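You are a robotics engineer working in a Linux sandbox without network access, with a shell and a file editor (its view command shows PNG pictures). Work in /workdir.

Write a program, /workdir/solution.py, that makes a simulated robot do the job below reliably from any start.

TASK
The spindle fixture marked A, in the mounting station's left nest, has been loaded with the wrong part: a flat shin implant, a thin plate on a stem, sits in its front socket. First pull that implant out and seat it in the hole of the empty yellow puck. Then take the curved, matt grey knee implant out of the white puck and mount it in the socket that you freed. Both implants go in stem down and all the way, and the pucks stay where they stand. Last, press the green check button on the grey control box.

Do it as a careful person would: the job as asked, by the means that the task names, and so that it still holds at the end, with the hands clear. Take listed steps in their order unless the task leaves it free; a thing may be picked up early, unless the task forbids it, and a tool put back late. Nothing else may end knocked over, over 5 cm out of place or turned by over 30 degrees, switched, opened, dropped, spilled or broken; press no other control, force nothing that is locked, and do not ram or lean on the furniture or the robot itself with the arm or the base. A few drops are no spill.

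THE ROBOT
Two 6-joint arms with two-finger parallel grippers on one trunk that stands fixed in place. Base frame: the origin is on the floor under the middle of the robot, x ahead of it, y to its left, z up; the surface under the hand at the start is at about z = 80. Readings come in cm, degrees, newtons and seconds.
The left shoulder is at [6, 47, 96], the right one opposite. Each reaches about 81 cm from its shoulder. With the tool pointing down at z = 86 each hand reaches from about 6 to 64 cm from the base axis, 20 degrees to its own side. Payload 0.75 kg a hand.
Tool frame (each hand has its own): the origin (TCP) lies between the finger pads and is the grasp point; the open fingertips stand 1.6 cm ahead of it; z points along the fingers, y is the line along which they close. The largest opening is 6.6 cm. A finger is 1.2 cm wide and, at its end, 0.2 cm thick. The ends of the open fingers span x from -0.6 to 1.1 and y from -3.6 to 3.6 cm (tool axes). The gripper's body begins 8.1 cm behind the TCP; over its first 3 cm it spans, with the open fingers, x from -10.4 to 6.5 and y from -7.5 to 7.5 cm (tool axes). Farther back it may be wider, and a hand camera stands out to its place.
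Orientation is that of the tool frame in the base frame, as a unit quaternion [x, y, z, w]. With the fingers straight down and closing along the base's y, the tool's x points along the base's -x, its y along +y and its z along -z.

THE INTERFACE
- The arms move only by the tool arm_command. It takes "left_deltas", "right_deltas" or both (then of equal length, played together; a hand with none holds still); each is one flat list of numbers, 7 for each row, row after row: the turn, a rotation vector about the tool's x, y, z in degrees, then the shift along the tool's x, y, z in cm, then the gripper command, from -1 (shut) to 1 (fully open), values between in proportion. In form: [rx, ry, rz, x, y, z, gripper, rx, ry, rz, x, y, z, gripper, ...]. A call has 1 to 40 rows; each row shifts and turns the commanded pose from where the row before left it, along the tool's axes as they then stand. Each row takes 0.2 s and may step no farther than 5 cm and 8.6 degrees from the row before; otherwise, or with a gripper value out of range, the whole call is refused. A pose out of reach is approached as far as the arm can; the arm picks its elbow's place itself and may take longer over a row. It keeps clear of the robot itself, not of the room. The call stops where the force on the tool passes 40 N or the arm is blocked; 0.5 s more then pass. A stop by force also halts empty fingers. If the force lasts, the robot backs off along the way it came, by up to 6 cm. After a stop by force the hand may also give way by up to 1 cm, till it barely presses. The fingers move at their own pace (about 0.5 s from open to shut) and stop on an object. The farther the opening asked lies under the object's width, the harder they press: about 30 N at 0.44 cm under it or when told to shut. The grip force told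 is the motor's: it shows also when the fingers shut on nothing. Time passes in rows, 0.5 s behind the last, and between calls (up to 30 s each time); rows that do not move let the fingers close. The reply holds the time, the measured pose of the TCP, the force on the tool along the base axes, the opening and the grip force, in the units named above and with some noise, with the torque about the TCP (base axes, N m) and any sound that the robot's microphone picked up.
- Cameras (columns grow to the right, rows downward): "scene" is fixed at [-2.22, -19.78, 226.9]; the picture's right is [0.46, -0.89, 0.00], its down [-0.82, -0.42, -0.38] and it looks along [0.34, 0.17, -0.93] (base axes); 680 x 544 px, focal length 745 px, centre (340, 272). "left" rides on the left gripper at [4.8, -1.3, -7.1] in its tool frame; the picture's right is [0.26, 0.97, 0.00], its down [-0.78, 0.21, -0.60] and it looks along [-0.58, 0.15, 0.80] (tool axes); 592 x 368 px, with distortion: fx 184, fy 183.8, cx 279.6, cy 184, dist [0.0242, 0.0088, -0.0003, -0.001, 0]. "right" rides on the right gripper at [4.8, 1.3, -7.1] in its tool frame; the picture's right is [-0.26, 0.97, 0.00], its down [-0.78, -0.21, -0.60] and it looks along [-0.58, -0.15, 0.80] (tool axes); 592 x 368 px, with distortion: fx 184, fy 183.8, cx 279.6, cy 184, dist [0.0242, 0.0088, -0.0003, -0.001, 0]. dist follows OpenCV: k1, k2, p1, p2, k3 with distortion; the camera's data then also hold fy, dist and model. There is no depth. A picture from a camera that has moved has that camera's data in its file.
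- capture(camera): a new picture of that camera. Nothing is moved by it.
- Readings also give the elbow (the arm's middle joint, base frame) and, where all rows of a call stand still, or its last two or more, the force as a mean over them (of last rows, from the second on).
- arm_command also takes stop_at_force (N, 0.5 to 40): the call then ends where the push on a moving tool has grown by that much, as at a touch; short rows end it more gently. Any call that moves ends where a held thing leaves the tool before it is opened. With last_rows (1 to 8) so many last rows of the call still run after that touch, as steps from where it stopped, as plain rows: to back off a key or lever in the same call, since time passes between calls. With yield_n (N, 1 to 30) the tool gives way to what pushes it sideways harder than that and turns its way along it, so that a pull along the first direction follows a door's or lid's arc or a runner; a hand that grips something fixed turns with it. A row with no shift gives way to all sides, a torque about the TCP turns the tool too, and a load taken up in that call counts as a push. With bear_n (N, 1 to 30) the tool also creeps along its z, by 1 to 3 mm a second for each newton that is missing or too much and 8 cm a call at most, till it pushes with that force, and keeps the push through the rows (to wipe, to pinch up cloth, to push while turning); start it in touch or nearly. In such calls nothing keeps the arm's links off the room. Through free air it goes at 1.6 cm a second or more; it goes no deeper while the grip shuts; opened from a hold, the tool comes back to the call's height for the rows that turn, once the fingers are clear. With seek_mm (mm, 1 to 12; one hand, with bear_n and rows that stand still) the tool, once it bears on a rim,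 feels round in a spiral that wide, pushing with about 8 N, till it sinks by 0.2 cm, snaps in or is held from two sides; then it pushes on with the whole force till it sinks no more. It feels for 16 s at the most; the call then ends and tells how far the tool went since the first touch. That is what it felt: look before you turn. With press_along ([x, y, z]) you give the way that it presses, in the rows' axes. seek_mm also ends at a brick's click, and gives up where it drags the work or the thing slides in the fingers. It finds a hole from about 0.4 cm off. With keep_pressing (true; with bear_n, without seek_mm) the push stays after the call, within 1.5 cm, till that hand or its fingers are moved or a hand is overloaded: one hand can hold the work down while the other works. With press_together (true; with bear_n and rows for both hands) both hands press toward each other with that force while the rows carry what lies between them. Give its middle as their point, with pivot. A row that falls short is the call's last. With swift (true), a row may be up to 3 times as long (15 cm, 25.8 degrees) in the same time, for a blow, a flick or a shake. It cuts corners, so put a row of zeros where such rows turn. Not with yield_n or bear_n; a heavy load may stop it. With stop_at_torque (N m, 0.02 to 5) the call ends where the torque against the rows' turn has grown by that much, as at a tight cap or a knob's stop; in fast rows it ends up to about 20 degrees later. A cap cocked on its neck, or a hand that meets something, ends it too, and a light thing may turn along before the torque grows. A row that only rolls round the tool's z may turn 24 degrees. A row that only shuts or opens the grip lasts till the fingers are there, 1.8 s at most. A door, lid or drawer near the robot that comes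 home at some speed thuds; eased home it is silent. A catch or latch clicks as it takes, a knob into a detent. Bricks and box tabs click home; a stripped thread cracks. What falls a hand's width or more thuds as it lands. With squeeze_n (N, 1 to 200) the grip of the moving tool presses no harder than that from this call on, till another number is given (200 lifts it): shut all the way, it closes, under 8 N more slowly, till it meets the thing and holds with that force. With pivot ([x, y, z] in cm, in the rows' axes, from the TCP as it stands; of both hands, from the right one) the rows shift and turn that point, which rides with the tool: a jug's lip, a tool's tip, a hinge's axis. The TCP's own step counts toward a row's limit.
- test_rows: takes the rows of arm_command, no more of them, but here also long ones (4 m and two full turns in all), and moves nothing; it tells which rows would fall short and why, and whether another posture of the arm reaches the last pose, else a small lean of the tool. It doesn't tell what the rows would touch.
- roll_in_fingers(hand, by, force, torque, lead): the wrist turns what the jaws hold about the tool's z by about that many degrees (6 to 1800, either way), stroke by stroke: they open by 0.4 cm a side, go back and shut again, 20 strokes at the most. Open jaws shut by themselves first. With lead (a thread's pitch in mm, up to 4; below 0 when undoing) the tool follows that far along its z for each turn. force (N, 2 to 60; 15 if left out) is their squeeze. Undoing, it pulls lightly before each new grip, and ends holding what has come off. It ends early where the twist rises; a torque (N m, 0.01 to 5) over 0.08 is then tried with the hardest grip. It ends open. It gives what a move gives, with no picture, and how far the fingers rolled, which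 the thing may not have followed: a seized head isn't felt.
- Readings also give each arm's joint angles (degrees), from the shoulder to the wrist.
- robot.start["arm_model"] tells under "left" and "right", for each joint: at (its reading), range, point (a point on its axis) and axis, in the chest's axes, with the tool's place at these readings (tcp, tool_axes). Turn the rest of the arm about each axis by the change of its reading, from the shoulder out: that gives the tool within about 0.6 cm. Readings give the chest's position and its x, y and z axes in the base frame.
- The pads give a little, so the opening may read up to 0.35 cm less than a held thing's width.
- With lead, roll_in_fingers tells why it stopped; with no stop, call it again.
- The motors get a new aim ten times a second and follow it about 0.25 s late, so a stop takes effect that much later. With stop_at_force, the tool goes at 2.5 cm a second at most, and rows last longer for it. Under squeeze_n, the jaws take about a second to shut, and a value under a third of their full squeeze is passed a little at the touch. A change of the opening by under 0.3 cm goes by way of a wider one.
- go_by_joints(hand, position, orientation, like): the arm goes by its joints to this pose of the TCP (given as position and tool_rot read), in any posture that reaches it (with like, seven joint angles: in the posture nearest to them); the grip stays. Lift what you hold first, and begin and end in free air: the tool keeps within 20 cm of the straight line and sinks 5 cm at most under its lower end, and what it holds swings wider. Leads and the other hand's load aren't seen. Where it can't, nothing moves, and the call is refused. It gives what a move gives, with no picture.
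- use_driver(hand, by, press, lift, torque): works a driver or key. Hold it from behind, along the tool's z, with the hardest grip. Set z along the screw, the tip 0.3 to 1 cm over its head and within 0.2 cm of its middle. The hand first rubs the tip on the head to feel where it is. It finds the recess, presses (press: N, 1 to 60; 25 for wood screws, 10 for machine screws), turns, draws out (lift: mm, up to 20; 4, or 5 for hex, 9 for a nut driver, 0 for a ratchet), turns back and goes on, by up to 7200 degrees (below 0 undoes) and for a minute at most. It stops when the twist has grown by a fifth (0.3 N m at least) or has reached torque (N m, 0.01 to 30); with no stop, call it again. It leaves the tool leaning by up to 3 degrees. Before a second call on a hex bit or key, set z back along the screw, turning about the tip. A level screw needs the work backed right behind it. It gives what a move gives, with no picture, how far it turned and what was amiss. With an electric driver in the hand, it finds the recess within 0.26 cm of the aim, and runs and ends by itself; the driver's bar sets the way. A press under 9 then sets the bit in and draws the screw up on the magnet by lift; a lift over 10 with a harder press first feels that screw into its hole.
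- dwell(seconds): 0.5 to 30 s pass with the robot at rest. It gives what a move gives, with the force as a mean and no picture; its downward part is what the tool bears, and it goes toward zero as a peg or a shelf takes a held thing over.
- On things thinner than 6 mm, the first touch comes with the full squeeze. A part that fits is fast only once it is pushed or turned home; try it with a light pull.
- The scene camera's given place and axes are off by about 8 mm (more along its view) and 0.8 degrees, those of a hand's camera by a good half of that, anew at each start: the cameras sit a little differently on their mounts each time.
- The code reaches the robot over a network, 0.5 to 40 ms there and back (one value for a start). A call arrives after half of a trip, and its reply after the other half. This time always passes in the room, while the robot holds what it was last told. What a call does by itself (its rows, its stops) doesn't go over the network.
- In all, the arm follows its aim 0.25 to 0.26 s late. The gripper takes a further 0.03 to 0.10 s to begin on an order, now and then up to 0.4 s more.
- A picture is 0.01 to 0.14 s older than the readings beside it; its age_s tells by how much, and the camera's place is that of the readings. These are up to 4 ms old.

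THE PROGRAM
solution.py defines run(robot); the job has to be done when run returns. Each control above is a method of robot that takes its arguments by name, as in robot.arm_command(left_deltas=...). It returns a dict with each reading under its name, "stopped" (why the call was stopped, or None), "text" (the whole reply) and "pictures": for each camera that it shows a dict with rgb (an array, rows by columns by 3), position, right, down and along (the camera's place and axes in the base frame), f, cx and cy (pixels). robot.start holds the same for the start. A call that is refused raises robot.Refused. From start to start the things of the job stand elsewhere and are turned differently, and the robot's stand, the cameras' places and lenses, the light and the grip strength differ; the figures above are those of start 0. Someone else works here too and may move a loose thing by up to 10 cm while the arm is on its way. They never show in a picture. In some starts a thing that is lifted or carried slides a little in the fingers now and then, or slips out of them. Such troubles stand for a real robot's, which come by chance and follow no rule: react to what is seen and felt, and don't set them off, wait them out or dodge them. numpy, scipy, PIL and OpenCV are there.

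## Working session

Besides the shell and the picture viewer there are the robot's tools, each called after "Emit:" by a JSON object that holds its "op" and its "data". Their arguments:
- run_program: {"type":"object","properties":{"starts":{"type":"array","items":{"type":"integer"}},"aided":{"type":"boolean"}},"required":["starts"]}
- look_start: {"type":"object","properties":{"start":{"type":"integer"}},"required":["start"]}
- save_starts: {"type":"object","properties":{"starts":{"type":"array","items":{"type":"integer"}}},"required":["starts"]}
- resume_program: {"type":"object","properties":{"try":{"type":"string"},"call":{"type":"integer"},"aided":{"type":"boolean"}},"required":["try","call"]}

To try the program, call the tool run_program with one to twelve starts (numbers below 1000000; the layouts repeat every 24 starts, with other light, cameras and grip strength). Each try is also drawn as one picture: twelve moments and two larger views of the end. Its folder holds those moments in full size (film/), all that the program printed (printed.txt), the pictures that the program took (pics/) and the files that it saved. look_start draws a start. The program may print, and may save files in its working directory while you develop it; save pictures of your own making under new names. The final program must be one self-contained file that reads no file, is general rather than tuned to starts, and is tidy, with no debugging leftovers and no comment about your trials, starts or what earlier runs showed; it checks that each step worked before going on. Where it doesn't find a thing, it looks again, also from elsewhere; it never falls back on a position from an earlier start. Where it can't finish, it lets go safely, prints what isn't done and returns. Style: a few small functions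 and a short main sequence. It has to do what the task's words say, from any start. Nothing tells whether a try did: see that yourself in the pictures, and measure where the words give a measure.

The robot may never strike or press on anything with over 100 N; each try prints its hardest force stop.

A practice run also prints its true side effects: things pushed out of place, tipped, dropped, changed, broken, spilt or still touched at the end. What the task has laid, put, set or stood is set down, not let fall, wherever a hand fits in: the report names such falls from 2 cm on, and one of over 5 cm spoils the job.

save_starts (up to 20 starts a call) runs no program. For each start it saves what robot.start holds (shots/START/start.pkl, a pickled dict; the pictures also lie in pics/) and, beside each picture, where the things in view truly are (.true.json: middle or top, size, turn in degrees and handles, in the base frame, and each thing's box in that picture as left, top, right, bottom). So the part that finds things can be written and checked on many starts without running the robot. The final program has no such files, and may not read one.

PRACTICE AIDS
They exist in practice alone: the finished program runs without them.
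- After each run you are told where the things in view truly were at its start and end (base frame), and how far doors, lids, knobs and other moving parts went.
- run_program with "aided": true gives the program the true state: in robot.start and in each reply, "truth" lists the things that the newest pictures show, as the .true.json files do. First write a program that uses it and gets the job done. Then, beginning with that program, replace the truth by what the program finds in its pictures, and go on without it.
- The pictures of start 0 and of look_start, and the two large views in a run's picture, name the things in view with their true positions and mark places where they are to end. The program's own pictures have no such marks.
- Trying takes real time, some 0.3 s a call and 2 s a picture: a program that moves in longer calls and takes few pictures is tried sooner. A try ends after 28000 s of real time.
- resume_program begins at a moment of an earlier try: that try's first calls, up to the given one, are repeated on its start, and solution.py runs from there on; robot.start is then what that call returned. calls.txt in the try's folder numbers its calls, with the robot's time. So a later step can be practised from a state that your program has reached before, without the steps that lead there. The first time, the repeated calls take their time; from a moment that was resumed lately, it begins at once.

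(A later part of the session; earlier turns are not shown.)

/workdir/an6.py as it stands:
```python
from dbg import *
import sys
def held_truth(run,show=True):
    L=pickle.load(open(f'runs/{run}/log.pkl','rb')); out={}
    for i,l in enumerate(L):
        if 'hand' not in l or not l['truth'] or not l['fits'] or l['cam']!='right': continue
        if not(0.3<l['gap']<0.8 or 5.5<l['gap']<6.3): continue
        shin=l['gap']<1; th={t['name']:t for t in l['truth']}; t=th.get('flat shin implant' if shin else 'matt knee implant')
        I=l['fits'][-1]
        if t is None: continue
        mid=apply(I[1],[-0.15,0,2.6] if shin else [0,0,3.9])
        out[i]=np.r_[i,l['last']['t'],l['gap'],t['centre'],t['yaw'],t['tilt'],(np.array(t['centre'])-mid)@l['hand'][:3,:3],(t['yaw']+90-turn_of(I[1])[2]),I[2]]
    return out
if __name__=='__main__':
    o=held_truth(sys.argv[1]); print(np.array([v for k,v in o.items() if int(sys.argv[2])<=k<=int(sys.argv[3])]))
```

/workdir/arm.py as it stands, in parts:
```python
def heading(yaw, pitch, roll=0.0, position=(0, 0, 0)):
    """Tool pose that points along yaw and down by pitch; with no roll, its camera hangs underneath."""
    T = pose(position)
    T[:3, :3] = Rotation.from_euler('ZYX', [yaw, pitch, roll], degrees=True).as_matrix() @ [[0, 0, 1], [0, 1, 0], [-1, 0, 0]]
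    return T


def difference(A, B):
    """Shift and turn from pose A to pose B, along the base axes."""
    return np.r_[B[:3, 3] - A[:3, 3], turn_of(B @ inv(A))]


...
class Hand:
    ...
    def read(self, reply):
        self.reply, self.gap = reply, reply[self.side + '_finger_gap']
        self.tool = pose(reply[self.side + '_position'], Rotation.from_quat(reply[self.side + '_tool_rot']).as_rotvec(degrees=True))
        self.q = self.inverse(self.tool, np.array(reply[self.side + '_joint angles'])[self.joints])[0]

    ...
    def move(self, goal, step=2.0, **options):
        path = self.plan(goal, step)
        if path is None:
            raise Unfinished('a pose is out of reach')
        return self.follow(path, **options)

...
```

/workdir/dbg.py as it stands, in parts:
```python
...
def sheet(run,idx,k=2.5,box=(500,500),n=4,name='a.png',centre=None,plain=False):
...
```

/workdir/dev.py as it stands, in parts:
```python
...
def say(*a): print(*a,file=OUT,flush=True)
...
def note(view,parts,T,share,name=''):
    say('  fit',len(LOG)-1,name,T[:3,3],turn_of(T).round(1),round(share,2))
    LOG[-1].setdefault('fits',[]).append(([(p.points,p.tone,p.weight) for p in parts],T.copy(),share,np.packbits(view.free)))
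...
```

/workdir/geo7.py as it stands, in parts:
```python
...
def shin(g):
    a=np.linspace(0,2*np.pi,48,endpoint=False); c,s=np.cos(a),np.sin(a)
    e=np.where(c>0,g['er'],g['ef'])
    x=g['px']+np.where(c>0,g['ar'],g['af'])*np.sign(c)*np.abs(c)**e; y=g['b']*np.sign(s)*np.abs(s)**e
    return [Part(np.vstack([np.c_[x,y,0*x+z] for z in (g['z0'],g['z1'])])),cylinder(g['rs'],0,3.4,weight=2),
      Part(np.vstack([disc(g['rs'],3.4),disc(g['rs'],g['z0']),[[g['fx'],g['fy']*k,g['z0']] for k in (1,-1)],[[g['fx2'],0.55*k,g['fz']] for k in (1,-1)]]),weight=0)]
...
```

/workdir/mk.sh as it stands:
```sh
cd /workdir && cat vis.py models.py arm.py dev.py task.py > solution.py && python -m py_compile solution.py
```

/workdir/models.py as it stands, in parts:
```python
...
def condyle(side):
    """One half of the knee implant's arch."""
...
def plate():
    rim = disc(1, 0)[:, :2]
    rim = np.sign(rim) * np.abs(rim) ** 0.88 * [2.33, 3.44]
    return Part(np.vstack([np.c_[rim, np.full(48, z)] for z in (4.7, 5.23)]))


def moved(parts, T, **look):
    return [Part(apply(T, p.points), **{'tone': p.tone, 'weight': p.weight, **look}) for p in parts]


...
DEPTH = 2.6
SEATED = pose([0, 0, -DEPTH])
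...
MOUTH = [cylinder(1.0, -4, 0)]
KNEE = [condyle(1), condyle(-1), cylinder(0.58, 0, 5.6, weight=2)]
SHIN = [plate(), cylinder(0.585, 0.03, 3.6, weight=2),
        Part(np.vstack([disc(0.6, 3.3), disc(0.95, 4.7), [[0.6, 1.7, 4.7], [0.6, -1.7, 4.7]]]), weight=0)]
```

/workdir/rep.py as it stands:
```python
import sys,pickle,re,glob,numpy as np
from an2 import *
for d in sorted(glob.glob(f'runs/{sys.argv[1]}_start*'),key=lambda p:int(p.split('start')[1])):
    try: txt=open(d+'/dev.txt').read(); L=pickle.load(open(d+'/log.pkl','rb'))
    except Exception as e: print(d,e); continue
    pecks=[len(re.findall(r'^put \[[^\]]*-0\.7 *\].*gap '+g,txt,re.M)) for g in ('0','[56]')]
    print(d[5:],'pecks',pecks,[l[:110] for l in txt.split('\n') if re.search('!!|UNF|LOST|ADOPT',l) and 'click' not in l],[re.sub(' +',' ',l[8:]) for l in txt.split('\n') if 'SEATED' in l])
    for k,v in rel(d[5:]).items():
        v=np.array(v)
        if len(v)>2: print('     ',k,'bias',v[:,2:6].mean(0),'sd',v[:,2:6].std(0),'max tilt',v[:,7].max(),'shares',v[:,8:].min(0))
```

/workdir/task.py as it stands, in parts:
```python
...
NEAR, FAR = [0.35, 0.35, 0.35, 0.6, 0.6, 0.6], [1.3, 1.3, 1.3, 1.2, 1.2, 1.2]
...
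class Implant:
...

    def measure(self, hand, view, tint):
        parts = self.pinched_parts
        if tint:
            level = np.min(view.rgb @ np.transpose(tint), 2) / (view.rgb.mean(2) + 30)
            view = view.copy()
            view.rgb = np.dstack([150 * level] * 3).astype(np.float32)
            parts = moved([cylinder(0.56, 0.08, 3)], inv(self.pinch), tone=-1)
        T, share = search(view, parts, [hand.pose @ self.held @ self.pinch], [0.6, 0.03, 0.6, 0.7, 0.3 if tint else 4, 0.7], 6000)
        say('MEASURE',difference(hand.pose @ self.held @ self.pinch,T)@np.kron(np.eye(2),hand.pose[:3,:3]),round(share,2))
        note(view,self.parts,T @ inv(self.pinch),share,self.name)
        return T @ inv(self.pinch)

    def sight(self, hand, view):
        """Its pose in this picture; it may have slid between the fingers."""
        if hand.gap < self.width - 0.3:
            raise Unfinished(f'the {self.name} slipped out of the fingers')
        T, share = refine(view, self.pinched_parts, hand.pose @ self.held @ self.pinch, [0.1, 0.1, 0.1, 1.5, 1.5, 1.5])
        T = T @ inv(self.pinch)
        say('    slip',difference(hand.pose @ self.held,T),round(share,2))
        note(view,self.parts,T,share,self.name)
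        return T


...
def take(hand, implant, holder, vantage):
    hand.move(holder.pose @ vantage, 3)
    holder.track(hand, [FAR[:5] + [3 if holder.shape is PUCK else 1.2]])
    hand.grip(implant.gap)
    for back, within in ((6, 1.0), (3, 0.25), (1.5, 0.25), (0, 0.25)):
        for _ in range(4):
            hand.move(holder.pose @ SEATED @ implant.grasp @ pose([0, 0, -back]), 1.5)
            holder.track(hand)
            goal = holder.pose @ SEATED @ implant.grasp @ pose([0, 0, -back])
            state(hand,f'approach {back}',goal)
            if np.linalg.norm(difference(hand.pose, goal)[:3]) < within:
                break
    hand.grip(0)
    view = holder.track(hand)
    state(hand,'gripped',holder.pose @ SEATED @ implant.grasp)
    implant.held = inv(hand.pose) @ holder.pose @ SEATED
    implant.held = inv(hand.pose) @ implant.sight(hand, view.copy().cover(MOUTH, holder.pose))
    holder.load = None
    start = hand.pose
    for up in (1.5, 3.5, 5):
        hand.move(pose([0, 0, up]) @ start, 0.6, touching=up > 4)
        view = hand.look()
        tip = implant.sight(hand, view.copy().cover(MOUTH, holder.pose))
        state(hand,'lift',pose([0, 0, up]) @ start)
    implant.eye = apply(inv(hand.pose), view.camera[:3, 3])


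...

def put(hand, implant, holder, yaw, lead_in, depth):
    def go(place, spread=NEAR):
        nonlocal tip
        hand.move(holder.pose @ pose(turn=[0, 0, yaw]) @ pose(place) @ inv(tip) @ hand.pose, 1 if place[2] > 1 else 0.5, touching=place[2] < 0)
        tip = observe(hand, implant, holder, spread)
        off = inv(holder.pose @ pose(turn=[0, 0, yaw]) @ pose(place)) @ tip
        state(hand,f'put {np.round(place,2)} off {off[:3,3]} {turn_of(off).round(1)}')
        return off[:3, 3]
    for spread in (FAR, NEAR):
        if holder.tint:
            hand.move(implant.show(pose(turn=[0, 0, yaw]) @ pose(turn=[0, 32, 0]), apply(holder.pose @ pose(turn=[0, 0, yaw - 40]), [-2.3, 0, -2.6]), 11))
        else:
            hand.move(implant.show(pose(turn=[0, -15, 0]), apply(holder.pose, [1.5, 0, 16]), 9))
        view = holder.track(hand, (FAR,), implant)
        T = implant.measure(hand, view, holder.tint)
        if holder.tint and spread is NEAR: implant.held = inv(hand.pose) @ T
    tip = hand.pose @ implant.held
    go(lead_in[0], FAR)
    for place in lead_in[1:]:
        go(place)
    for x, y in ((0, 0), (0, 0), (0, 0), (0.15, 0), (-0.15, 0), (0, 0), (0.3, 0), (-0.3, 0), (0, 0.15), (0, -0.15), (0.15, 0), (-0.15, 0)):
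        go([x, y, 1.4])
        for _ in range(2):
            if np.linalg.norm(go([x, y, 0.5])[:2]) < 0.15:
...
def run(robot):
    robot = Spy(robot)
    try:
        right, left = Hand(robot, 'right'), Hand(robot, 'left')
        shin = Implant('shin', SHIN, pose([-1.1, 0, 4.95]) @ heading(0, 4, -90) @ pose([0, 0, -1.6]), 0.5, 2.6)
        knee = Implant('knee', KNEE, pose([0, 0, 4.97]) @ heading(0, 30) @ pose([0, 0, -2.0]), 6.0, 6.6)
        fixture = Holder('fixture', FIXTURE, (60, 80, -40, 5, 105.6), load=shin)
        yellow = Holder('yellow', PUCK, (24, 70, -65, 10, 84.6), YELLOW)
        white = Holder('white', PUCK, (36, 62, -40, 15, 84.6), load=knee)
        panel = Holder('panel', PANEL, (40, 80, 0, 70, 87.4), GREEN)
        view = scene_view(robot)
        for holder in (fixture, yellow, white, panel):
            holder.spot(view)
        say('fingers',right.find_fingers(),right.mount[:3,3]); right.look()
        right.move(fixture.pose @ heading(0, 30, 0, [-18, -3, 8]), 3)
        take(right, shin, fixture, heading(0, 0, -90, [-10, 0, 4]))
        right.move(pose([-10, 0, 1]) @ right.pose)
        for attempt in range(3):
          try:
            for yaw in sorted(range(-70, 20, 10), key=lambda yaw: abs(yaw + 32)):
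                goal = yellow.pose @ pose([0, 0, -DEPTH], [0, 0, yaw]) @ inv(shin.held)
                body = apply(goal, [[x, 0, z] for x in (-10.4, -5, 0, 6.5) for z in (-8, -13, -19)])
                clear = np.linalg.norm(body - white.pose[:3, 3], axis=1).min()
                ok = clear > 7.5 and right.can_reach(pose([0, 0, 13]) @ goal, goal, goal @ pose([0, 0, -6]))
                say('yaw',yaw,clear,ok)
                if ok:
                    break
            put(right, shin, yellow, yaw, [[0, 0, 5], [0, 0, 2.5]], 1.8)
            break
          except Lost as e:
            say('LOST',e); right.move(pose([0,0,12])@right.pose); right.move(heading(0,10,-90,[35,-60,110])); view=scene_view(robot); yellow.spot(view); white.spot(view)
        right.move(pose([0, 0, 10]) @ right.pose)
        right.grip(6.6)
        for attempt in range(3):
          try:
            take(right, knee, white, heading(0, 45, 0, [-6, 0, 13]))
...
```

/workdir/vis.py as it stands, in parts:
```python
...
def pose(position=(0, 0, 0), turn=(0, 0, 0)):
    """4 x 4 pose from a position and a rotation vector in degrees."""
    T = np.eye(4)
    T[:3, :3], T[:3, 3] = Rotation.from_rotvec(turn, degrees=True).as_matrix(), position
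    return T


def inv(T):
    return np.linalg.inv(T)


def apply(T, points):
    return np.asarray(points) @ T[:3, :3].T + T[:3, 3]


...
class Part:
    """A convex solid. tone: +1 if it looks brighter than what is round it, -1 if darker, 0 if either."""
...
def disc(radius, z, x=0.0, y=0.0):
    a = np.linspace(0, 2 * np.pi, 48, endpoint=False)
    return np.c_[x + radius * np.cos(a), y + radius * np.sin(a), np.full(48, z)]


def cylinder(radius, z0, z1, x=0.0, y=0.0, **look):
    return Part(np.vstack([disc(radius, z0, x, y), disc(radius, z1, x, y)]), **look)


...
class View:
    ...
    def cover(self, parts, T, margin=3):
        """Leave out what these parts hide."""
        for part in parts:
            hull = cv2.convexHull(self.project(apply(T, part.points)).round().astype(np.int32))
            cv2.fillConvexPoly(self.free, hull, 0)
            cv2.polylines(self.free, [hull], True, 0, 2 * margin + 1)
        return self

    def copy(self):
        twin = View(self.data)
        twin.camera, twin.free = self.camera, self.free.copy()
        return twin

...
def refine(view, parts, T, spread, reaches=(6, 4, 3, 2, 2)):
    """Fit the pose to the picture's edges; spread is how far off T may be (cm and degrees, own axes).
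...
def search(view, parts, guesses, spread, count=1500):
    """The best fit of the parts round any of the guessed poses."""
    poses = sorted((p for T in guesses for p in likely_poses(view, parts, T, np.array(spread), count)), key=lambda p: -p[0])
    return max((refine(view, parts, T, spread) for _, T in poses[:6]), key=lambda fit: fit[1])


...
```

View /workdir/mine/a.png

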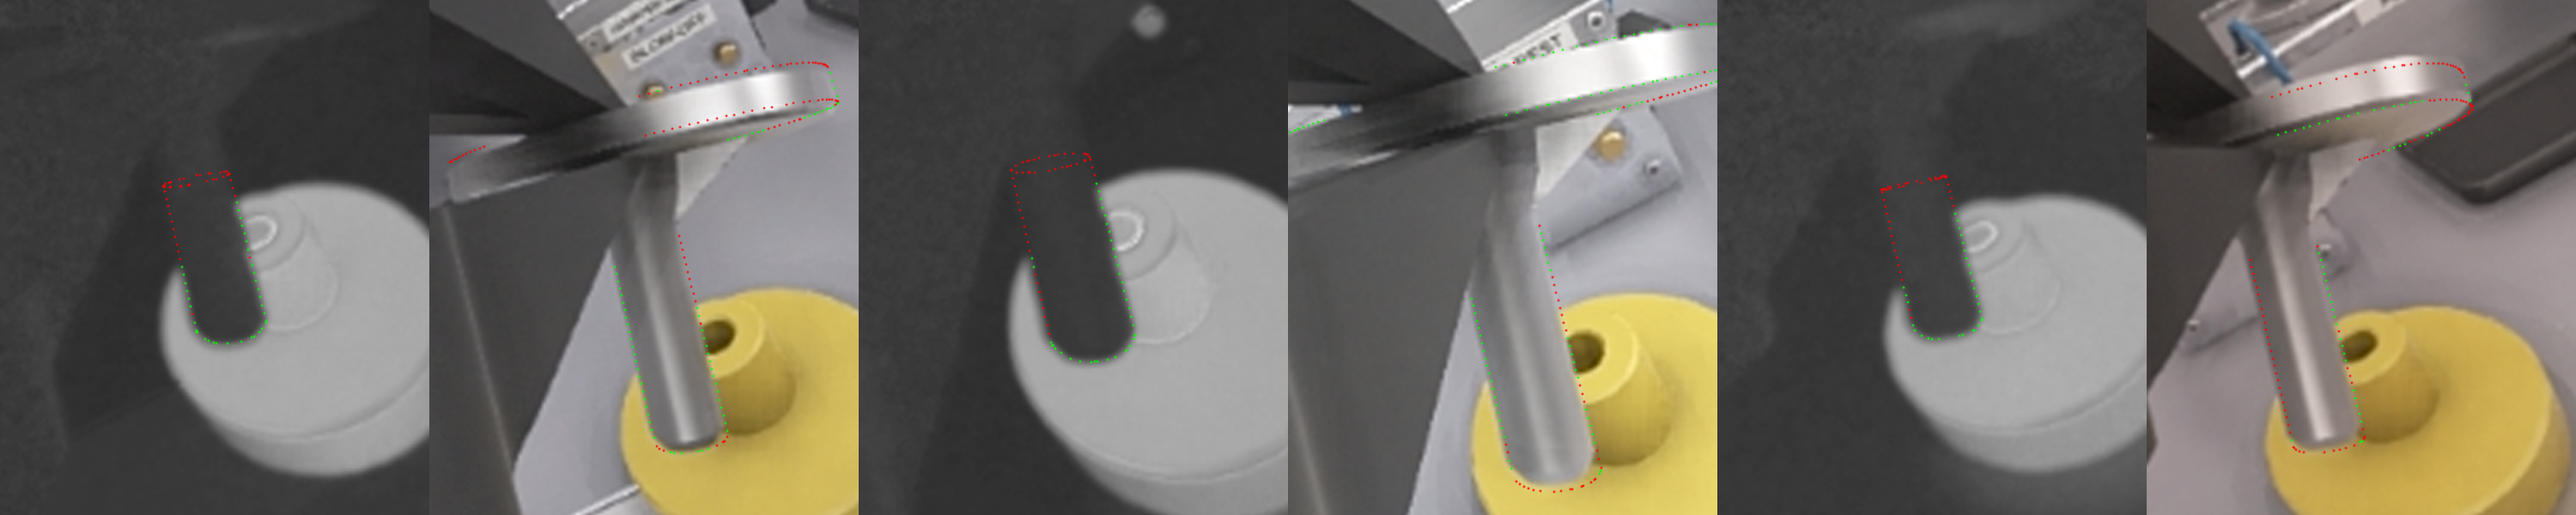

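```bash
cd /workdir && python - <<'E'
s=open('models.py').read()
s=s.replace("SHIN = [plate(), cylinder(0.585, 0.03, 3.6, weight=2),","SHIN = [plate(), stem(3.6),").replace("KNEE = [condyle(1), condyle(-1), cylinder(0.58, 0, 5.6, weight=2)]","KNEE = [condyle(1), condyle(-1), stem(5.6)]")
s=s.replace("def moved(","""def stem(length, **look):
    return Part(np.vstack([disc(0.46, 0.02), disc(0.58, 0.14), disc(0.58, length)]), weight=2, **look)


def moved(""")
open('models.py','w').write(s)
s=open('task.py').read()
a=s.index("    def measure("); b=s.index("    def sight(")
s=s[:a]+'''    def measure(self, hand, view, tint):
        guess = hand.pose @ inv(self.grasp) @ self.pinch
        if tint:
            shade = view.copy()
            shade.rgb = np.dstack([200 * np.min(view.rgb @ np.transpose(tint), 2) / (view.rgb.mean(2) + 30)] * 3).astype(np.float32)
            T, s0 = search(shade, moved([stem(2, tone=-1)], inv(self.pinch)), [guess], [0.7, 0.003, 0.7, 0.03, 0.03, 0.03], 4000)
            T, share = refine(view, self.pinched_parts, T, [0.2, 0.2, 0.2, 0.5, 3, 0.5], (3, 3, 2, 2))
        else:
            s0=0
            T, share = search(view, self.pinched_parts, [guess], [0.6, 0.1, 0.6, 0.5, 5, 0.5], 6000)
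        say('MEASURE',difference(guess,T)@np.kron(np.eye(2),hand.pose[:3,:3]),round(s0,2),round(share,2))
        note(view,self.parts,T @ inv(self.pinch),share,self.name)
        return T @ inv(self.pinch)

'''+s[b:]
s=s.replace("if hand.gap < self.width - 0.3:","if hand.gap < self.width / 2:")
s=s.replace("""    implant.held = inv(hand.pose) @ holder.pose @ SEATED
    implant.held = inv(hand.pose) @ implant.sight(hand, view.copy().cover(MOUTH, holder.pose))
""","""    implant.held = inv(hand.pose) @ holder.pose @ SEATED
    say('held at grasp',difference(inv(implant.grasp),implant.held))
    implant.held = inv(implant.grasp)
    implant.sight(hand, view.copy().cover(MOUTH, holder.pose))
""")
s=s.replace("apply(holder.pose @ pose(turn=[0, 0, yaw - 40]), [-2.3, 0, -2.6]), 11)","apply(holder.pose, [0, 0, -2.6]), 11)")
s=s.replace("if holder.tint and spread is NEAR: implant.held","if spread is NEAR: implant.held")
s=s.replace("pose([-1.1, 0, 4.95]) @ heading(0, 4, -90) @ pose([0, 0, -1.6])","pose([-0.2, 0, 4.965]) @ heading(0, 0, -90) @ pose([-1.7, 0, -1.6])")
s=s.replace("hand.move(holder.pose @ pose(turn=[0, 0, yaw]) @ pose(place) @ inv(tip)","hand.move(holder.pose @ pose(turn=[0, 0, yaw]) @ pose(place, [0, lean, 0]) @ inv(tip)")
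s=s.replace("def put(hand, implant, holder, yaw, lead_in, depth):","def put(hand, implant, holder, yaw, lead_in, depth, lean=0):").replace("[[0, 0, 5], [0, 0, 2.5]], 1.8)","[[0, 0, 5], [0, 0, 2.5]], 1.8, 3.5)")
s=s.replace("goal = yellow.pose @ pose([0, 0, -DEPTH], [0, 0, yaw]) @ inv(shin.held)","goal = yellow.pose @ pose([0, 0, -DEPTH], [0, 0, yaw]) @ pose(turn=[0, 3.5, 0]) @ inv(shin.held)")
s=s.replace("((6, 1.0), (3, 0.25), (1.5, 0.25), (0, 0.25))","((6, 1.0), (3.2, 0.25), (1.5, 0.25), (0, 0.25))")
s=s.replace("heading(0, 0, -90, [-10, 0, 4])","heading(0, 0, -90, [-11, -1.5, 4])")
open('task.py','w').write(s)
E
sh mk.sh; python -c "import solution"
```

```text
(no output)
```

Emit:
{"op": "run_program", "data": {"starts": [7,8,10], "aided": true}}

```text
start 7: the program ran to its end; ended at 198 s after 160 calls; force stops 0; side effects: casting is still touched; picture: runs/019_start7/film.png
truly, at the start (base frame, cm): flat shin implant middle [69.4, -19.0, 105.6], turned -90.0 degrees; yellow puck socket top [34.9, -28.9, 82.0], turned 142.0 degrees; matt knee implant middle [44.0, -11.0, 85.9], turned -90.0 degrees; check button middle [61.7, 35.0, 86.8], slid to -0.0 (shut 0.0, open 0.5); carrier puck middle [34.9, -28.9, 82.3], turned 142.0 degrees; emergency stop button middle [62.7, 52.8, 88.7], slid to 0.0 (shut 0.0, open 0.9); nest selector switch middle [62.0, 46.5, 87.1], turned to -40.0 degrees (shut -40.0, open 40.0); turn button middle [61.7, 40.5, 86.8], slid to -0.0 (shut 0.0, open 0.5)
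truly, at the end (base frame, cm): flat shin implant middle [34.8, -28.7, 84.6], turned -127.0 degrees; matt knee implant middle [69.0, -18.9, 109.5], turned -86.0 degrees; fixture A socket 1 top [69.5, -19.0, 103.0], turned -90.0 degrees; check button middle [61.7, 35.0, 86.8], slid to -0.0 (shut 0.0, open 0.5); spindle fixture middle [75.0, -19.0, 119.0], turned -90.0 degrees; left turning nest middle [75.0, -19.0, 95.9], turned to 0.0 degrees (shut 0.0, open 360.0); catch tray middle [60.5, -20.0, 80.7], turned -90.0 degrees; right turning nest middle [75.0, -51.0, 95.9], turned to 0.0 degrees (shut 0.0, open 360.0); spindle fixture middle [86.5, 11.0, 101.0], turned -70.0 degrees; carrier puck middle [43.9, -11.1, 82.3], turned -90.0 degrees; hold-down plate middle [75.2, -19.0, 152.3], slid to -0.0 (shut 0.0, open 8.0); emergency stop button middle [62.7, 52.8, 88.7], slid to 0.0 (shut 0.0, open 0.9); nest selector switch middle [62.0, 46.5, 87.1], turned to -40.0 degrees (shut -40.0, open 40.0); turn button middle [61.7, 40.5, 86.8], slid to -0.0 (shut 0.0, open 0.5)
truly, parts that move: check button slides from 0 (shut) to 5 (open) mm: -0 at the start, -0 to -0 on the way, -0 at the end; emergency stop button slides from 0 (shut) to 9 (open) mm: 0 at the start, 0 to 0 on the way, 0 at the end; nest selector switch turns from -40 (shut) to 40 (open) degrees: -40 at the start, -40 to -40 on the way, -40 at the end; turn button slides from 0 (shut) to 5 (open) mm: -0 at the start, -0 to -0 on the way, -0 at the end; left turning nest turns from 0 (shut) to 360 (open) degrees: -0 at the start, -0 to -0 on the way, 0 at the end; right turning nest turns from 0 (shut) to 360 (open) degrees: 0 at the start, 0 to 0 on the way, 0 at the end; middle table drawer slides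 from 0 (shut) to 380 (open) mm: 0 at the start, 0 to 0 on the way, 0 at the end; hold-down plate slides from 0 (shut) to 80 (open) mm: -0 at the start, -0 to -0 on the way, -0 at the end
UNFINISHED the knee does not go into the fixture

start 8: the program ran to its end; ended at 94 s after 70 calls; force stops 0; side effects: casting is still touched; picture: runs/019_start8/film.png
truly, at the start (base frame, cm): flat shin implant middle [69.4, -19.0, 105.6], turned -90.0 degrees; yellow puck socket top [47.0, -32.3, 82.0], turned -113.0 degrees; matt knee implant middle [44.0, -11.0, 85.9], turned -90.0 degrees; check button middle [61.7, 35.0, 86.8], slid to -0.0 (shut 0.0, open 0.5); carrier puck middle [47.0, -32.3, 82.3], turned -113.0 degrees; emergency stop button middle [62.7, 52.8, 88.7], slid to 0.0 (shut 0.0, open 0.9); nest selector switch middle [62.0, 46.5, 87.1], turned to -40.0 degrees (shut -40.0, open 40.0); turn button middle [61.7, 40.5, 86.8], slid to -0.0 (shut 0.0, open 0.5)
truly, at the end (base frame, cm): flat shin implant middle [46.9, -32.2, 84.6], turned -104.0 degrees; yellow puck socket top [47.0, -32.3, 82.0], turned -113.0 degrees; matt knee implant middle [61.6, -17.5, 129.3], turned -87.0 degrees; check button middle [61.7, 35.0, 86.8], slid to -0.0 (shut 0.0, open 0.5); spindle fixture middle [75.0, -19.0, 119.0], turned -90.0 degrees; hold-down plate middle [75.2, -19.0, 152.3], slid to -0.0 (shut 0.0, open 8.0); left turning nest middle [75.0, -19.0, 95.9], turned to -0.0 degrees (shut 0.0, open 360.0); emergency stop button middle [62.7, 52.8, 88.7], slid to 0.0 (shut 0.0, open 0.9); nest selector switch middle [62.0, 46.5, 87.1], turned to -40.0 degrees (shut -40.0, open 40.0); turn button middle [61.7, 40.5, 86.8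], slid to -0.0 (shut 0.0, open 0.5); gantry carriage middle [82.3, -21.3, 168.0], slid to 0.0 (shut 0.0, open 32.0)
truly, parts that move: check button slides from 0 (shut) to 5 (open) mm: -0 at the start, -0 to -0 on the way, -0 at the end; emergency stop button slides from 0 (shut) to 9 (open) mm: 0 at the start, 0 to 0 on the way, 0 at the end; nest selector switch turns from -40 (shut) to 40 (open) degrees: -40 at the start, -40 to -40 on the way, -40 at the end; turn button slides from 0 (shut) to 5 (open) mm: -0 at the start, -0 to -0 on the way, -0 at the end; left turning nest turns from 0 (shut) to 360 (open) degrees: -0 at the start, -0 to -0 on the way, -0 at the end; right turning nest turns from 0 (shut) to 360 (open) degrees: 0 at the start, 0 to 0 on the way, 0 at the end; middle table drawer slides from 0 (shut) to 380 (open) mm: 0 at the start, 0 to 0 on the way, 0 at the end; hold-down plate slides from 0 (shut) to 80 (open) mm: -0 at the start, -0 to -0 on the way, -0 at the end
UNFINISHED the fixture is not to be seen

start 10: the program ran to its end; ended at 98 s after 76 calls; force stops 0; side effects: casting is still touched; picture: runs/019_start10/film.png
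truly, at the start (base frame, cm): flat shin implant middle [69.4, -19.0, 105.6], turned -90.0 degrees; yellow puck socket top [45.6, -37.8, 82.0], turned -171.0 degrees; matt knee implant middle [44.0, -11.0, 85.9], turned -90.0 degrees; fixture A socket 1 top [69.5, -19.0, 103.0], turned -90.0 degrees; check button middle [61.7, 35.0, 86.8], slid to -0.0 (shut 0.0, open 0.5); carrier puck middle [45.6, -37.8, 82.3], turned -171.0 degrees; emergency stop button middle [62.7, 52.8, 88.7], slid to 0.0 (shut 0.0, open 0.9); nest selector switch middle [62.0, 46.5, 87.1], turned to -40.0 degrees (shut -40.0, open 40.0); turn button middle [61.7, 40.5, 86.8], slid to -0.0 (shut 0.0, open 0.5)
truly, at the end (base frame, cm): flat shin implant middle [45.6, -37.7, 84.6], turned -123.0 degrees; matt knee implant middle [60.6, -17.3, 126.2], turned -89.0 degrees; fixture A socket 1 top [69.5, -19.0, 103.0], turned -90.0 degrees; check button middle [61.7, 35.0, 86.8], slid to -0.0 (shut 0.0, open 0.5); spindle fixture middle [75.0, -19.0, 119.0], turned -90.0 degrees; hold-down plate middle [75.2, -19.0, 152.3], slid to -0.0 (shut 0.0, open 8.0); left turning nest middle [75.0, -19.0, 95.9], turned to -0.0 degrees (shut 0.0, open 360.0); emergency stop button middle [62.7, 52.8, 88.7], slid to 0.0 (shut 0.0, open 0.9); nest selector switch middle [62.0, 46.5, 87.1], turned to -40.0 degrees (shut -40.0, open 40.0); turn button middle [61.7, 40.5, 86.8], slid to -0.0 (shut 0.0, open 0.5)
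truly, parts that move: check button slides from 0 (shut) to 5 (open) mm: -0 at the start, -0 to -0 on the way, -0 at the end; emergency stop button slides from 0 (shut) to 9 (open) mm: 0 at the start, 0 to 0 on the way, 0 at the end; nest selector switch turns from -40 (shut) to 40 (open) degrees: -40 at the start, -40 to -40 on the way, -40 at the end; turn button slides from 0 (shut) to 5 (open) mm: -0 at the start, -0 to -0 on the way, -0 at the end; left turning nest turns from 0 (shut) to 360 (open) degrees: -0 at the start, -0 to -0 on the way, -0 at the end; right turning nest turns from 0 (shut) to 360 (open) degrees: 0 at the start, 0 to 0 on the way, 0 at the end; hold-down plate slides from 0 (shut) to 80 (open) mm: -0 at the start, -0 to -0 on the way, -0 at the end; middle table drawer slides from 0 (shut) to 380 (open) mm: 0 at the start, 0 to 0 on the way, 0 at the end
UNFINISHED the fixture is not to be seen
```

```bash
cd /workdir && python rep.py 019; for s in 7 8 10; do grep -E "MEASURE|gripped|held at" runs/019_start$s/dev.txt | cut -c1-170; done; grep -n -E "fit .* knee" runs/019_start7/dev.txt | head -12 | cut -c1-120
```

```text
019_start7 pecks [1, 12] ['UNFINISHED the knee does not go into the fixture'] ['[ 0.05 0.06 -2.64 -0.33 0.9 -34.36]']
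      ('shin', 'yellow ') bias [-0.   -0.01  0.03  0.98] sd [0.05 0.03 0.04 0.48] max tilt 34.0 shares [0.76 0.66]
      ('knee', 'fixture') bias [ 0.3  -0.1   0.1  -2.92] sd [0.14 0.06 0.04 1.  ] max tilt 3.0 shares [0.72 0.53]
019_start8 pecks [1, 0] ['UNFINISHED the fixture is not to be seen'] ['[ 0.06 0.06 -2.68 -0.09 1. -13.09]']
      ('shin', 'yellow ') bias [-0.   -0.    0.04  0.94] sd [0.12 0.04 0.06 0.36] max tilt 32.0 shares [0.72 0.66]
019_start10 pecks [1, 0] ['UNFINISHED the fixture is not to be seen'] ['[ 0.06 -0.03 -2.62 0.18 0.89 -25.8 ]']
      ('shin', 'yellow ') bias [ 0.    0.01 -0.   -2.06] sd [0.03 0.03 0.04 0.46] max tilt 32.0 shares [0.82 0.65]
gripped # 17 t 24.2 [ 68.2 -16.7 108. ] [ 0.09 -0.01  0.08 -0.34 -0.09  0.2 ] F [-16 -10   1] gap 0.51 q [  36   38   68 -113   40   21]
held at grasp [-0.03  0.1  -0.11 -0.09  0.2   0.34]
MEASURE [ 0.01  0.01 -0.09 -0.11 -0.4   0.23] 0.46 0.76
MEASURE [ 0.02  0.03 -0.07 -0.13 -0.47  0.15] 0.44 0.75
gripped # 60 t 79.6 [ 42.6 -10.9  87.7] [-0.   -0.02  0.1  -0.16 -0.04 -0.94] F [-5 -6  5] gap 5.73 q [ 62  29 106 -89  52 122]
held at grasp [ 0.09  0.07  0.05 -0.9   0.04 -0.33]
MEASURE [ 0.01 -0.03  0.09  0.38  0.58  1.07] 0 0.76
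MEASURE [ 0.01 -0.    0.08  0.42  0.61  1.09] 0 0.8
gripped # 17 t 24.4 [ 68.7 -16.6 107.9] [ 0.08  0.02  0.1  -0.02 -0.31  0.25] F [-7 -3  2] gap 0.54 q [  35   39   67 -113   41   30]
held at grasp [ 0.03  0.11 -0.12 -0.31  0.25  0.02]
MEASURE [ 0.05  0.   -0.12 -0.18 -0.57  0.33] 0.46 0.77
MEASURE [-0.01 -0.02 -0.11 -0.08 -0.69  0.41] 0.37 0.76
gripped # 60 t 80.3 [ 43.1 -10.5  88. ] [ 0.12  0.03  0.01 -0.12  0.31 -1.12] F [ -5 -10   5] gap 5.69 q [ 62  30 104 -85  54 127]
held at grasp [ 0.04  0.01 -0.08 -1.03 -0.31 -0.45]
gripped # 23 t 29.6 [ 68.1 -17.2 107.8] [ 0.02 -0.07  0.21  0.01  0.07  0.01] F [ 6  4 -1] gap 0.54 q [  35   37   69 -114   39   26]
held at grasp [-0.07  0.21 -0.01  0.07  0.01 -0.01]
MEASURE [ 0.03 -0.04  0.33 -0.07  0.15  0.12] 0.35 0.72
MEASURE [-0.   -0.04  0.32 -0.05  0.24  0.1 ] 0.35 0.71
gripped # 66 t 83.8 [ 42.6 -10.8  87.6] [ 0.06  0.17 -0.02  0.36 -0.02 -1.25] F [-5 -6  4] gap 5.65 q [ 62  30 106 -87  52 124]
held at grasp [ 0.01 -0.17 -0.07 -0.91  0.02 -0.94]
76:  fit 26 knee [ 44.35 -10.84  81.68] [0.4 0.7 0.5] 0.76
78:  fit 27 knee [ 44.23 -11.04  82.39] [-0.   1.3  0.3] 0.79
81:  fit 28 knee [ 44.16 -10.92  84.88] [0.1 1.6 0.9] 0.82
84:  fit 29 knee [ 44.31 -10.7   86.59] [0.5 0.4 0.6] 0.83
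88:  fit 30 knee [ 63.08 -16.65 124.28] [  1.2 -17.3   1.4] 0.76
91:  fit 31 knee [ 61.4  -17.85 122.26] [  0.  -12.5  -3.2] 0.8
94:  fit 32 knee [ 60.66 -21.57 107.67] [ 0.8 -1.4  2. ] 0.88
98:  fit 33 knee [ 67.08 -18.52 108.1 ] [ 0.7 -0.8 -0.2] 0.83
102:  fit 34 knee [ 69.49 -18.37 107.74] [-0.1 -0.   0.1] 0.67
106:  fit 35 knee [ 69.89 -18.36 106.83] [ 0.1 -0.1  0. ] 0.72
110:  fit 36 knee [ 70.06 -18.43 106.18] [0.2 0.1 0.1] 0.75
114:  fit 37 knee [ 69.94 -18.47 105.33] [ 0.7  0.  -0.2] 0.87
```

```bash
cd /workdir && python -c "
from dbg import *
sheet('019_start7',[29,30,31,32,33,35,36,37],k=2.2,box=(560,640),n=4,centre=[1,0,2.5],name='a.png')
"; python an6.py 019_start7 26 48; sed -n 86,125p runs/019_start7/dev.txt | cut -c1-150
```

```text
[[ 26.    79.6    5.73  44.   -11.1   85.9  -89.     0.    -0.07  -0.23  -0.5    0.48   0.76]
 [ 27.    81.9    5.73  43.9  -11.2   86.6  -89.     1.    -0.06  -0.16  -0.51   0.74   0.79]
 [ 28.    83.8    5.73  43.9  -11.2   89.   -89.     1.    -0.    -0.27  -0.42   0.08   0.82]
 [ 29.    85.4    5.73  43.9  -11.    90.7  -89.     1.     0.04  -0.26  -0.49   0.38   0.83]
 [ 30.    93.     5.73  61.5  -17.5  128.2  -88.    18.    -0.1   -0.74  -0.49   0.57   0.76]
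 [ 31.    96.     5.73  60.4  -17.6  126.8  -90.    14.    -0.65   0.21  -0.37   3.22   0.8 ]
 [ 32.   101.2    5.73  60.1  -22.1  111.8  -87.     2.     0.02  -0.45  -0.54   0.99   0.88]
 [ 33.   105.     5.73  66.5  -19.2  112.1  -89.     1.     0.17  -0.63  -0.51   1.2    0.83]
 [ 34.   107.     5.73  69.   -19.   111.8  -89.     0.     0.11  -0.63  -0.51   0.89   0.67]
 [ 35.   108.8    5.73  69.4  -19.   110.9  -89.     0.     0.09  -0.63  -0.5    0.97   0.72]
 [ 36.   111.2    5.73  69.6  -19.   110.3  -89.     0.     0.04  -0.55  -0.52   0.86   0.75]
 [ 37.   113.3    5.73  69.5  -19.1  109.5  -89.     1.    -0.02  -0.58  -0.52   1.16   0.87]
 [ 38.   115.6    5.73  69.6  -19.3  110.7  -89.     2.     0.19  -0.64  -0.49   1.14   0.79]
 [ 39.   117.5    5.73  69.6  -19.   110.1  -89.     0.     0.07  -0.59  -0.49   0.9    0.79]
 [ 40.   119.8    5.73  69.6  -19.1  109.5  -89.     2.     0.02  -0.61  -0.54   0.87   0.88]
 [ 41.   122.     5.73  69.6  -19.1  111.3  -89.     2.     0.16  -0.64  -0.49   1.23   0.74]
 [ 42.   124.6    5.64  69.1  -18.7  109.6  -86.     3.     0.29  -0.37  -0.8    4.32   0.54]
 [ 43.   126.4    5.64  69.   -18.7  109.5  -86.     2.     0.25  -0.49  -0.78   2.86   0.61]
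 [ 44.   128.6    5.64  69.2  -18.9  111.2  -87.     2.     0.3   -0.54  -0.73   2.98   0.6 ]
 [ 45.   131.1    5.64  69.3  -18.9  109.6  -87.     3.     0.26  -0.53  -0.8    3.22   0.65]
 [ 46.   132.8    5.64  69.3  -18.9  109.5  -87.     2.     0.21  -0.47  -0.75   3.14   0.67]
 [ 47.   135.2    5.64  69.   -18.9  111.   -87.     2.     0.25  -0.56  -0.62   2.76   0.62]
 [ 48.   137.5    5.64  69.1  -18.8  109.8  -87.     2.     0.29  -0.48  -0.8    3.36   0.62]]
  fit 30 fixture [ 68.82 -18.31 105.89] [-0.4 -0.2 -0.4] 0.76
MEASURE [ 0.01 -0.03  0.09  0.38  0.58  1.07] 0 0.76
  fit 30 knee [ 63.08 -16.65 124.28] [  1.2 -17.3   1.4] 0.76
  fit 31 fixture [ 69.24 -18.56 105.65] [-0.4 -1.6  2.2] 0.84
MEASURE [ 0.01 -0.    0.08  0.42  0.61  1.09] 0 0.8
  fit 31 knee [ 61.4  -17.85 122.26] [  0.  -12.5  -3.2] 0.8
  fit 32 fixture [ 69.93 -18.53 105.24] [-0.   0.1 -0.1] 0.79
    slip [ 0.01  0.02 -0.02  0.04  0.16  0.44] 0.88
  fit 32 knee [ 60.66 -21.57 107.67] [ 0.8 -1.4  2. ] 0.88
put [-8.  -3.   2.5] off [-1.31 -0.09 -0.14] [ 0.8 -1.4  2. ] # 74 t 101.2 [ 58.7 -21.7 113.6]  F [14 11 -2] gap 5.73 q [ 35  13  78 -48  42  50]
  fit 33 fixture [ 69.92 -18.43 105.41] [-0.1  0.1 -0.1] 0.73
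    slip [ 0.01 -0.   -0.    0.19  0.07  0.21] 0.83
  fit 33 knee [ 67.08 -18.52 108.1 ] [ 0.7 -0.8 -0.2] 0.83
put [-3.   0.   2.2] off [ 0.13 -0.15  0.45] [ 0.7 -0.8 -0.2] # 76 t 105.0 [ 65.2 -18.6 114.1]  F [-22 -16 -13] gap 5.73 q [ 34  32  48 -41  52  40]
  fit 34 fixture [ 69.96 -18.38 105.4 ] [-0.1  0.   0.1] 0.72
    slip [ 0.01 -0.04  0.   -0.05  0.1   0.22] 0.67
  fit 34 knee [ 69.49 -18.37 107.74] [-0.1 -0.   0.1] 0.67
put [-0.5  0.   2. ] off [0.02 0.01 0.32] [-0.1 -0.   0.1] # 78 t 107.0 [ 67.7 -18.3 113.7]  F [-26 -16 -14] gap 5.73 q [ 33  40  33 -36  57  33]
  fit 35 fixture [ 69.94 -18.36 105.42] [-0.  -0.   0.1] 0.74
    slip [ 0.02 -0.02 -0.04 -0.02  0.21  0.44] 0.72
  fit 35 knee [ 69.89 -18.36 106.83] [ 0.1 -0.1  0. ] 0.72
put [0.  0.  1.4] off [-0.05  0.02  0.02] [ 0.1 -0.1  0. ] # 80 t 108.8 [ 68.  -18.3 112.9]  F [-1  0  3] gap 5.73 q [ 33  40  35 -37  55  34]
  fit 36 fixture [ 69.97 -18.4  105.36] [-0.  -0.1 -0. ] 0.75
    slip [ 0.01 -0.03 -0.03  0.01  0.29  0.37] 0.75
  fit 36 knee [ 70.06 -18.43 106.18] [0.2 0.1 0.1] 0.75
put [0.  0.  0.5] off [ 0.12 -0.04  0.34] [0.2 0.1 0.1] # 82 t 111.2 [ 68.2 -18.4 112.2]  F [22 15  7] gap 5.73 q [ 32  40  37 -37  54  35]
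  fit 37 fixture [ 69.99 -18.44 105.37] [-0.1 -0.2  0. ] 0.73
    slip [-0.07  0.03 -0.05  0.37  0.9   0.29] 0.87
  fit 37 knee [ 69.94 -18.47 105.33] [ 0.7  0.  -0.2] 0.87
put [ 0.   0.  -0.7] off [ 0.01 -0.05  0.75] [ 0.7  0.  -0.2] # 84 t 113.3 [ 68.1 -18.5 111.4]  F [27 18  9] gap 5.73 q [ 32  38  42 -40  51  38]
  fit 38 fixture [ 69.95 -18.42 105.42] [ 0.   0.1 -0.1] 0.74
    slip [ 0.03  0.01 -0.02  0.23  0.25  0.27] 0.79
  fit 38 knee [ 70.19 -18.66 106.73] [ 0.1 -1.1 -0.1] 0.79
put [0.  0.  1.4] off [ 0.22 -0.27 -0.13] [ 0.1 -1.1 -0.1] # 86 t 115.6 [ 68.2 -18.6 112.7]  F [-25 -18 -13] gap 5.73 q [ 32  39  38 -38  53  35]
  fit 39 fixture [ 69.92 -18.43 105.37] [ 0.1  0.1 -0.3] 0.75
    slip [-0.06  0.01 -0.04  0.26  0.71  0.31] 0.79
  fit 39 knee [ 70.01 -18.41 106.02] [0.  0.6 0.1] 0.79
put [0.  0.  0.5] off [ 0.07 -0.04  0.11] [0.  0.6 0.1] # 88 t 117.5 [ 68.3 -18.4 112.1]  F [-7 -6 -4] gap 5.73 q [ 32  40  36 -37  54  34]
  fit 40 fixture [ 69.94 -18.48 105.34] [-0.1 -0.  -0.1] 0.73
    slip [-0.07  0.01 -0.05  0.35  0.89  0.27] 0.88
```

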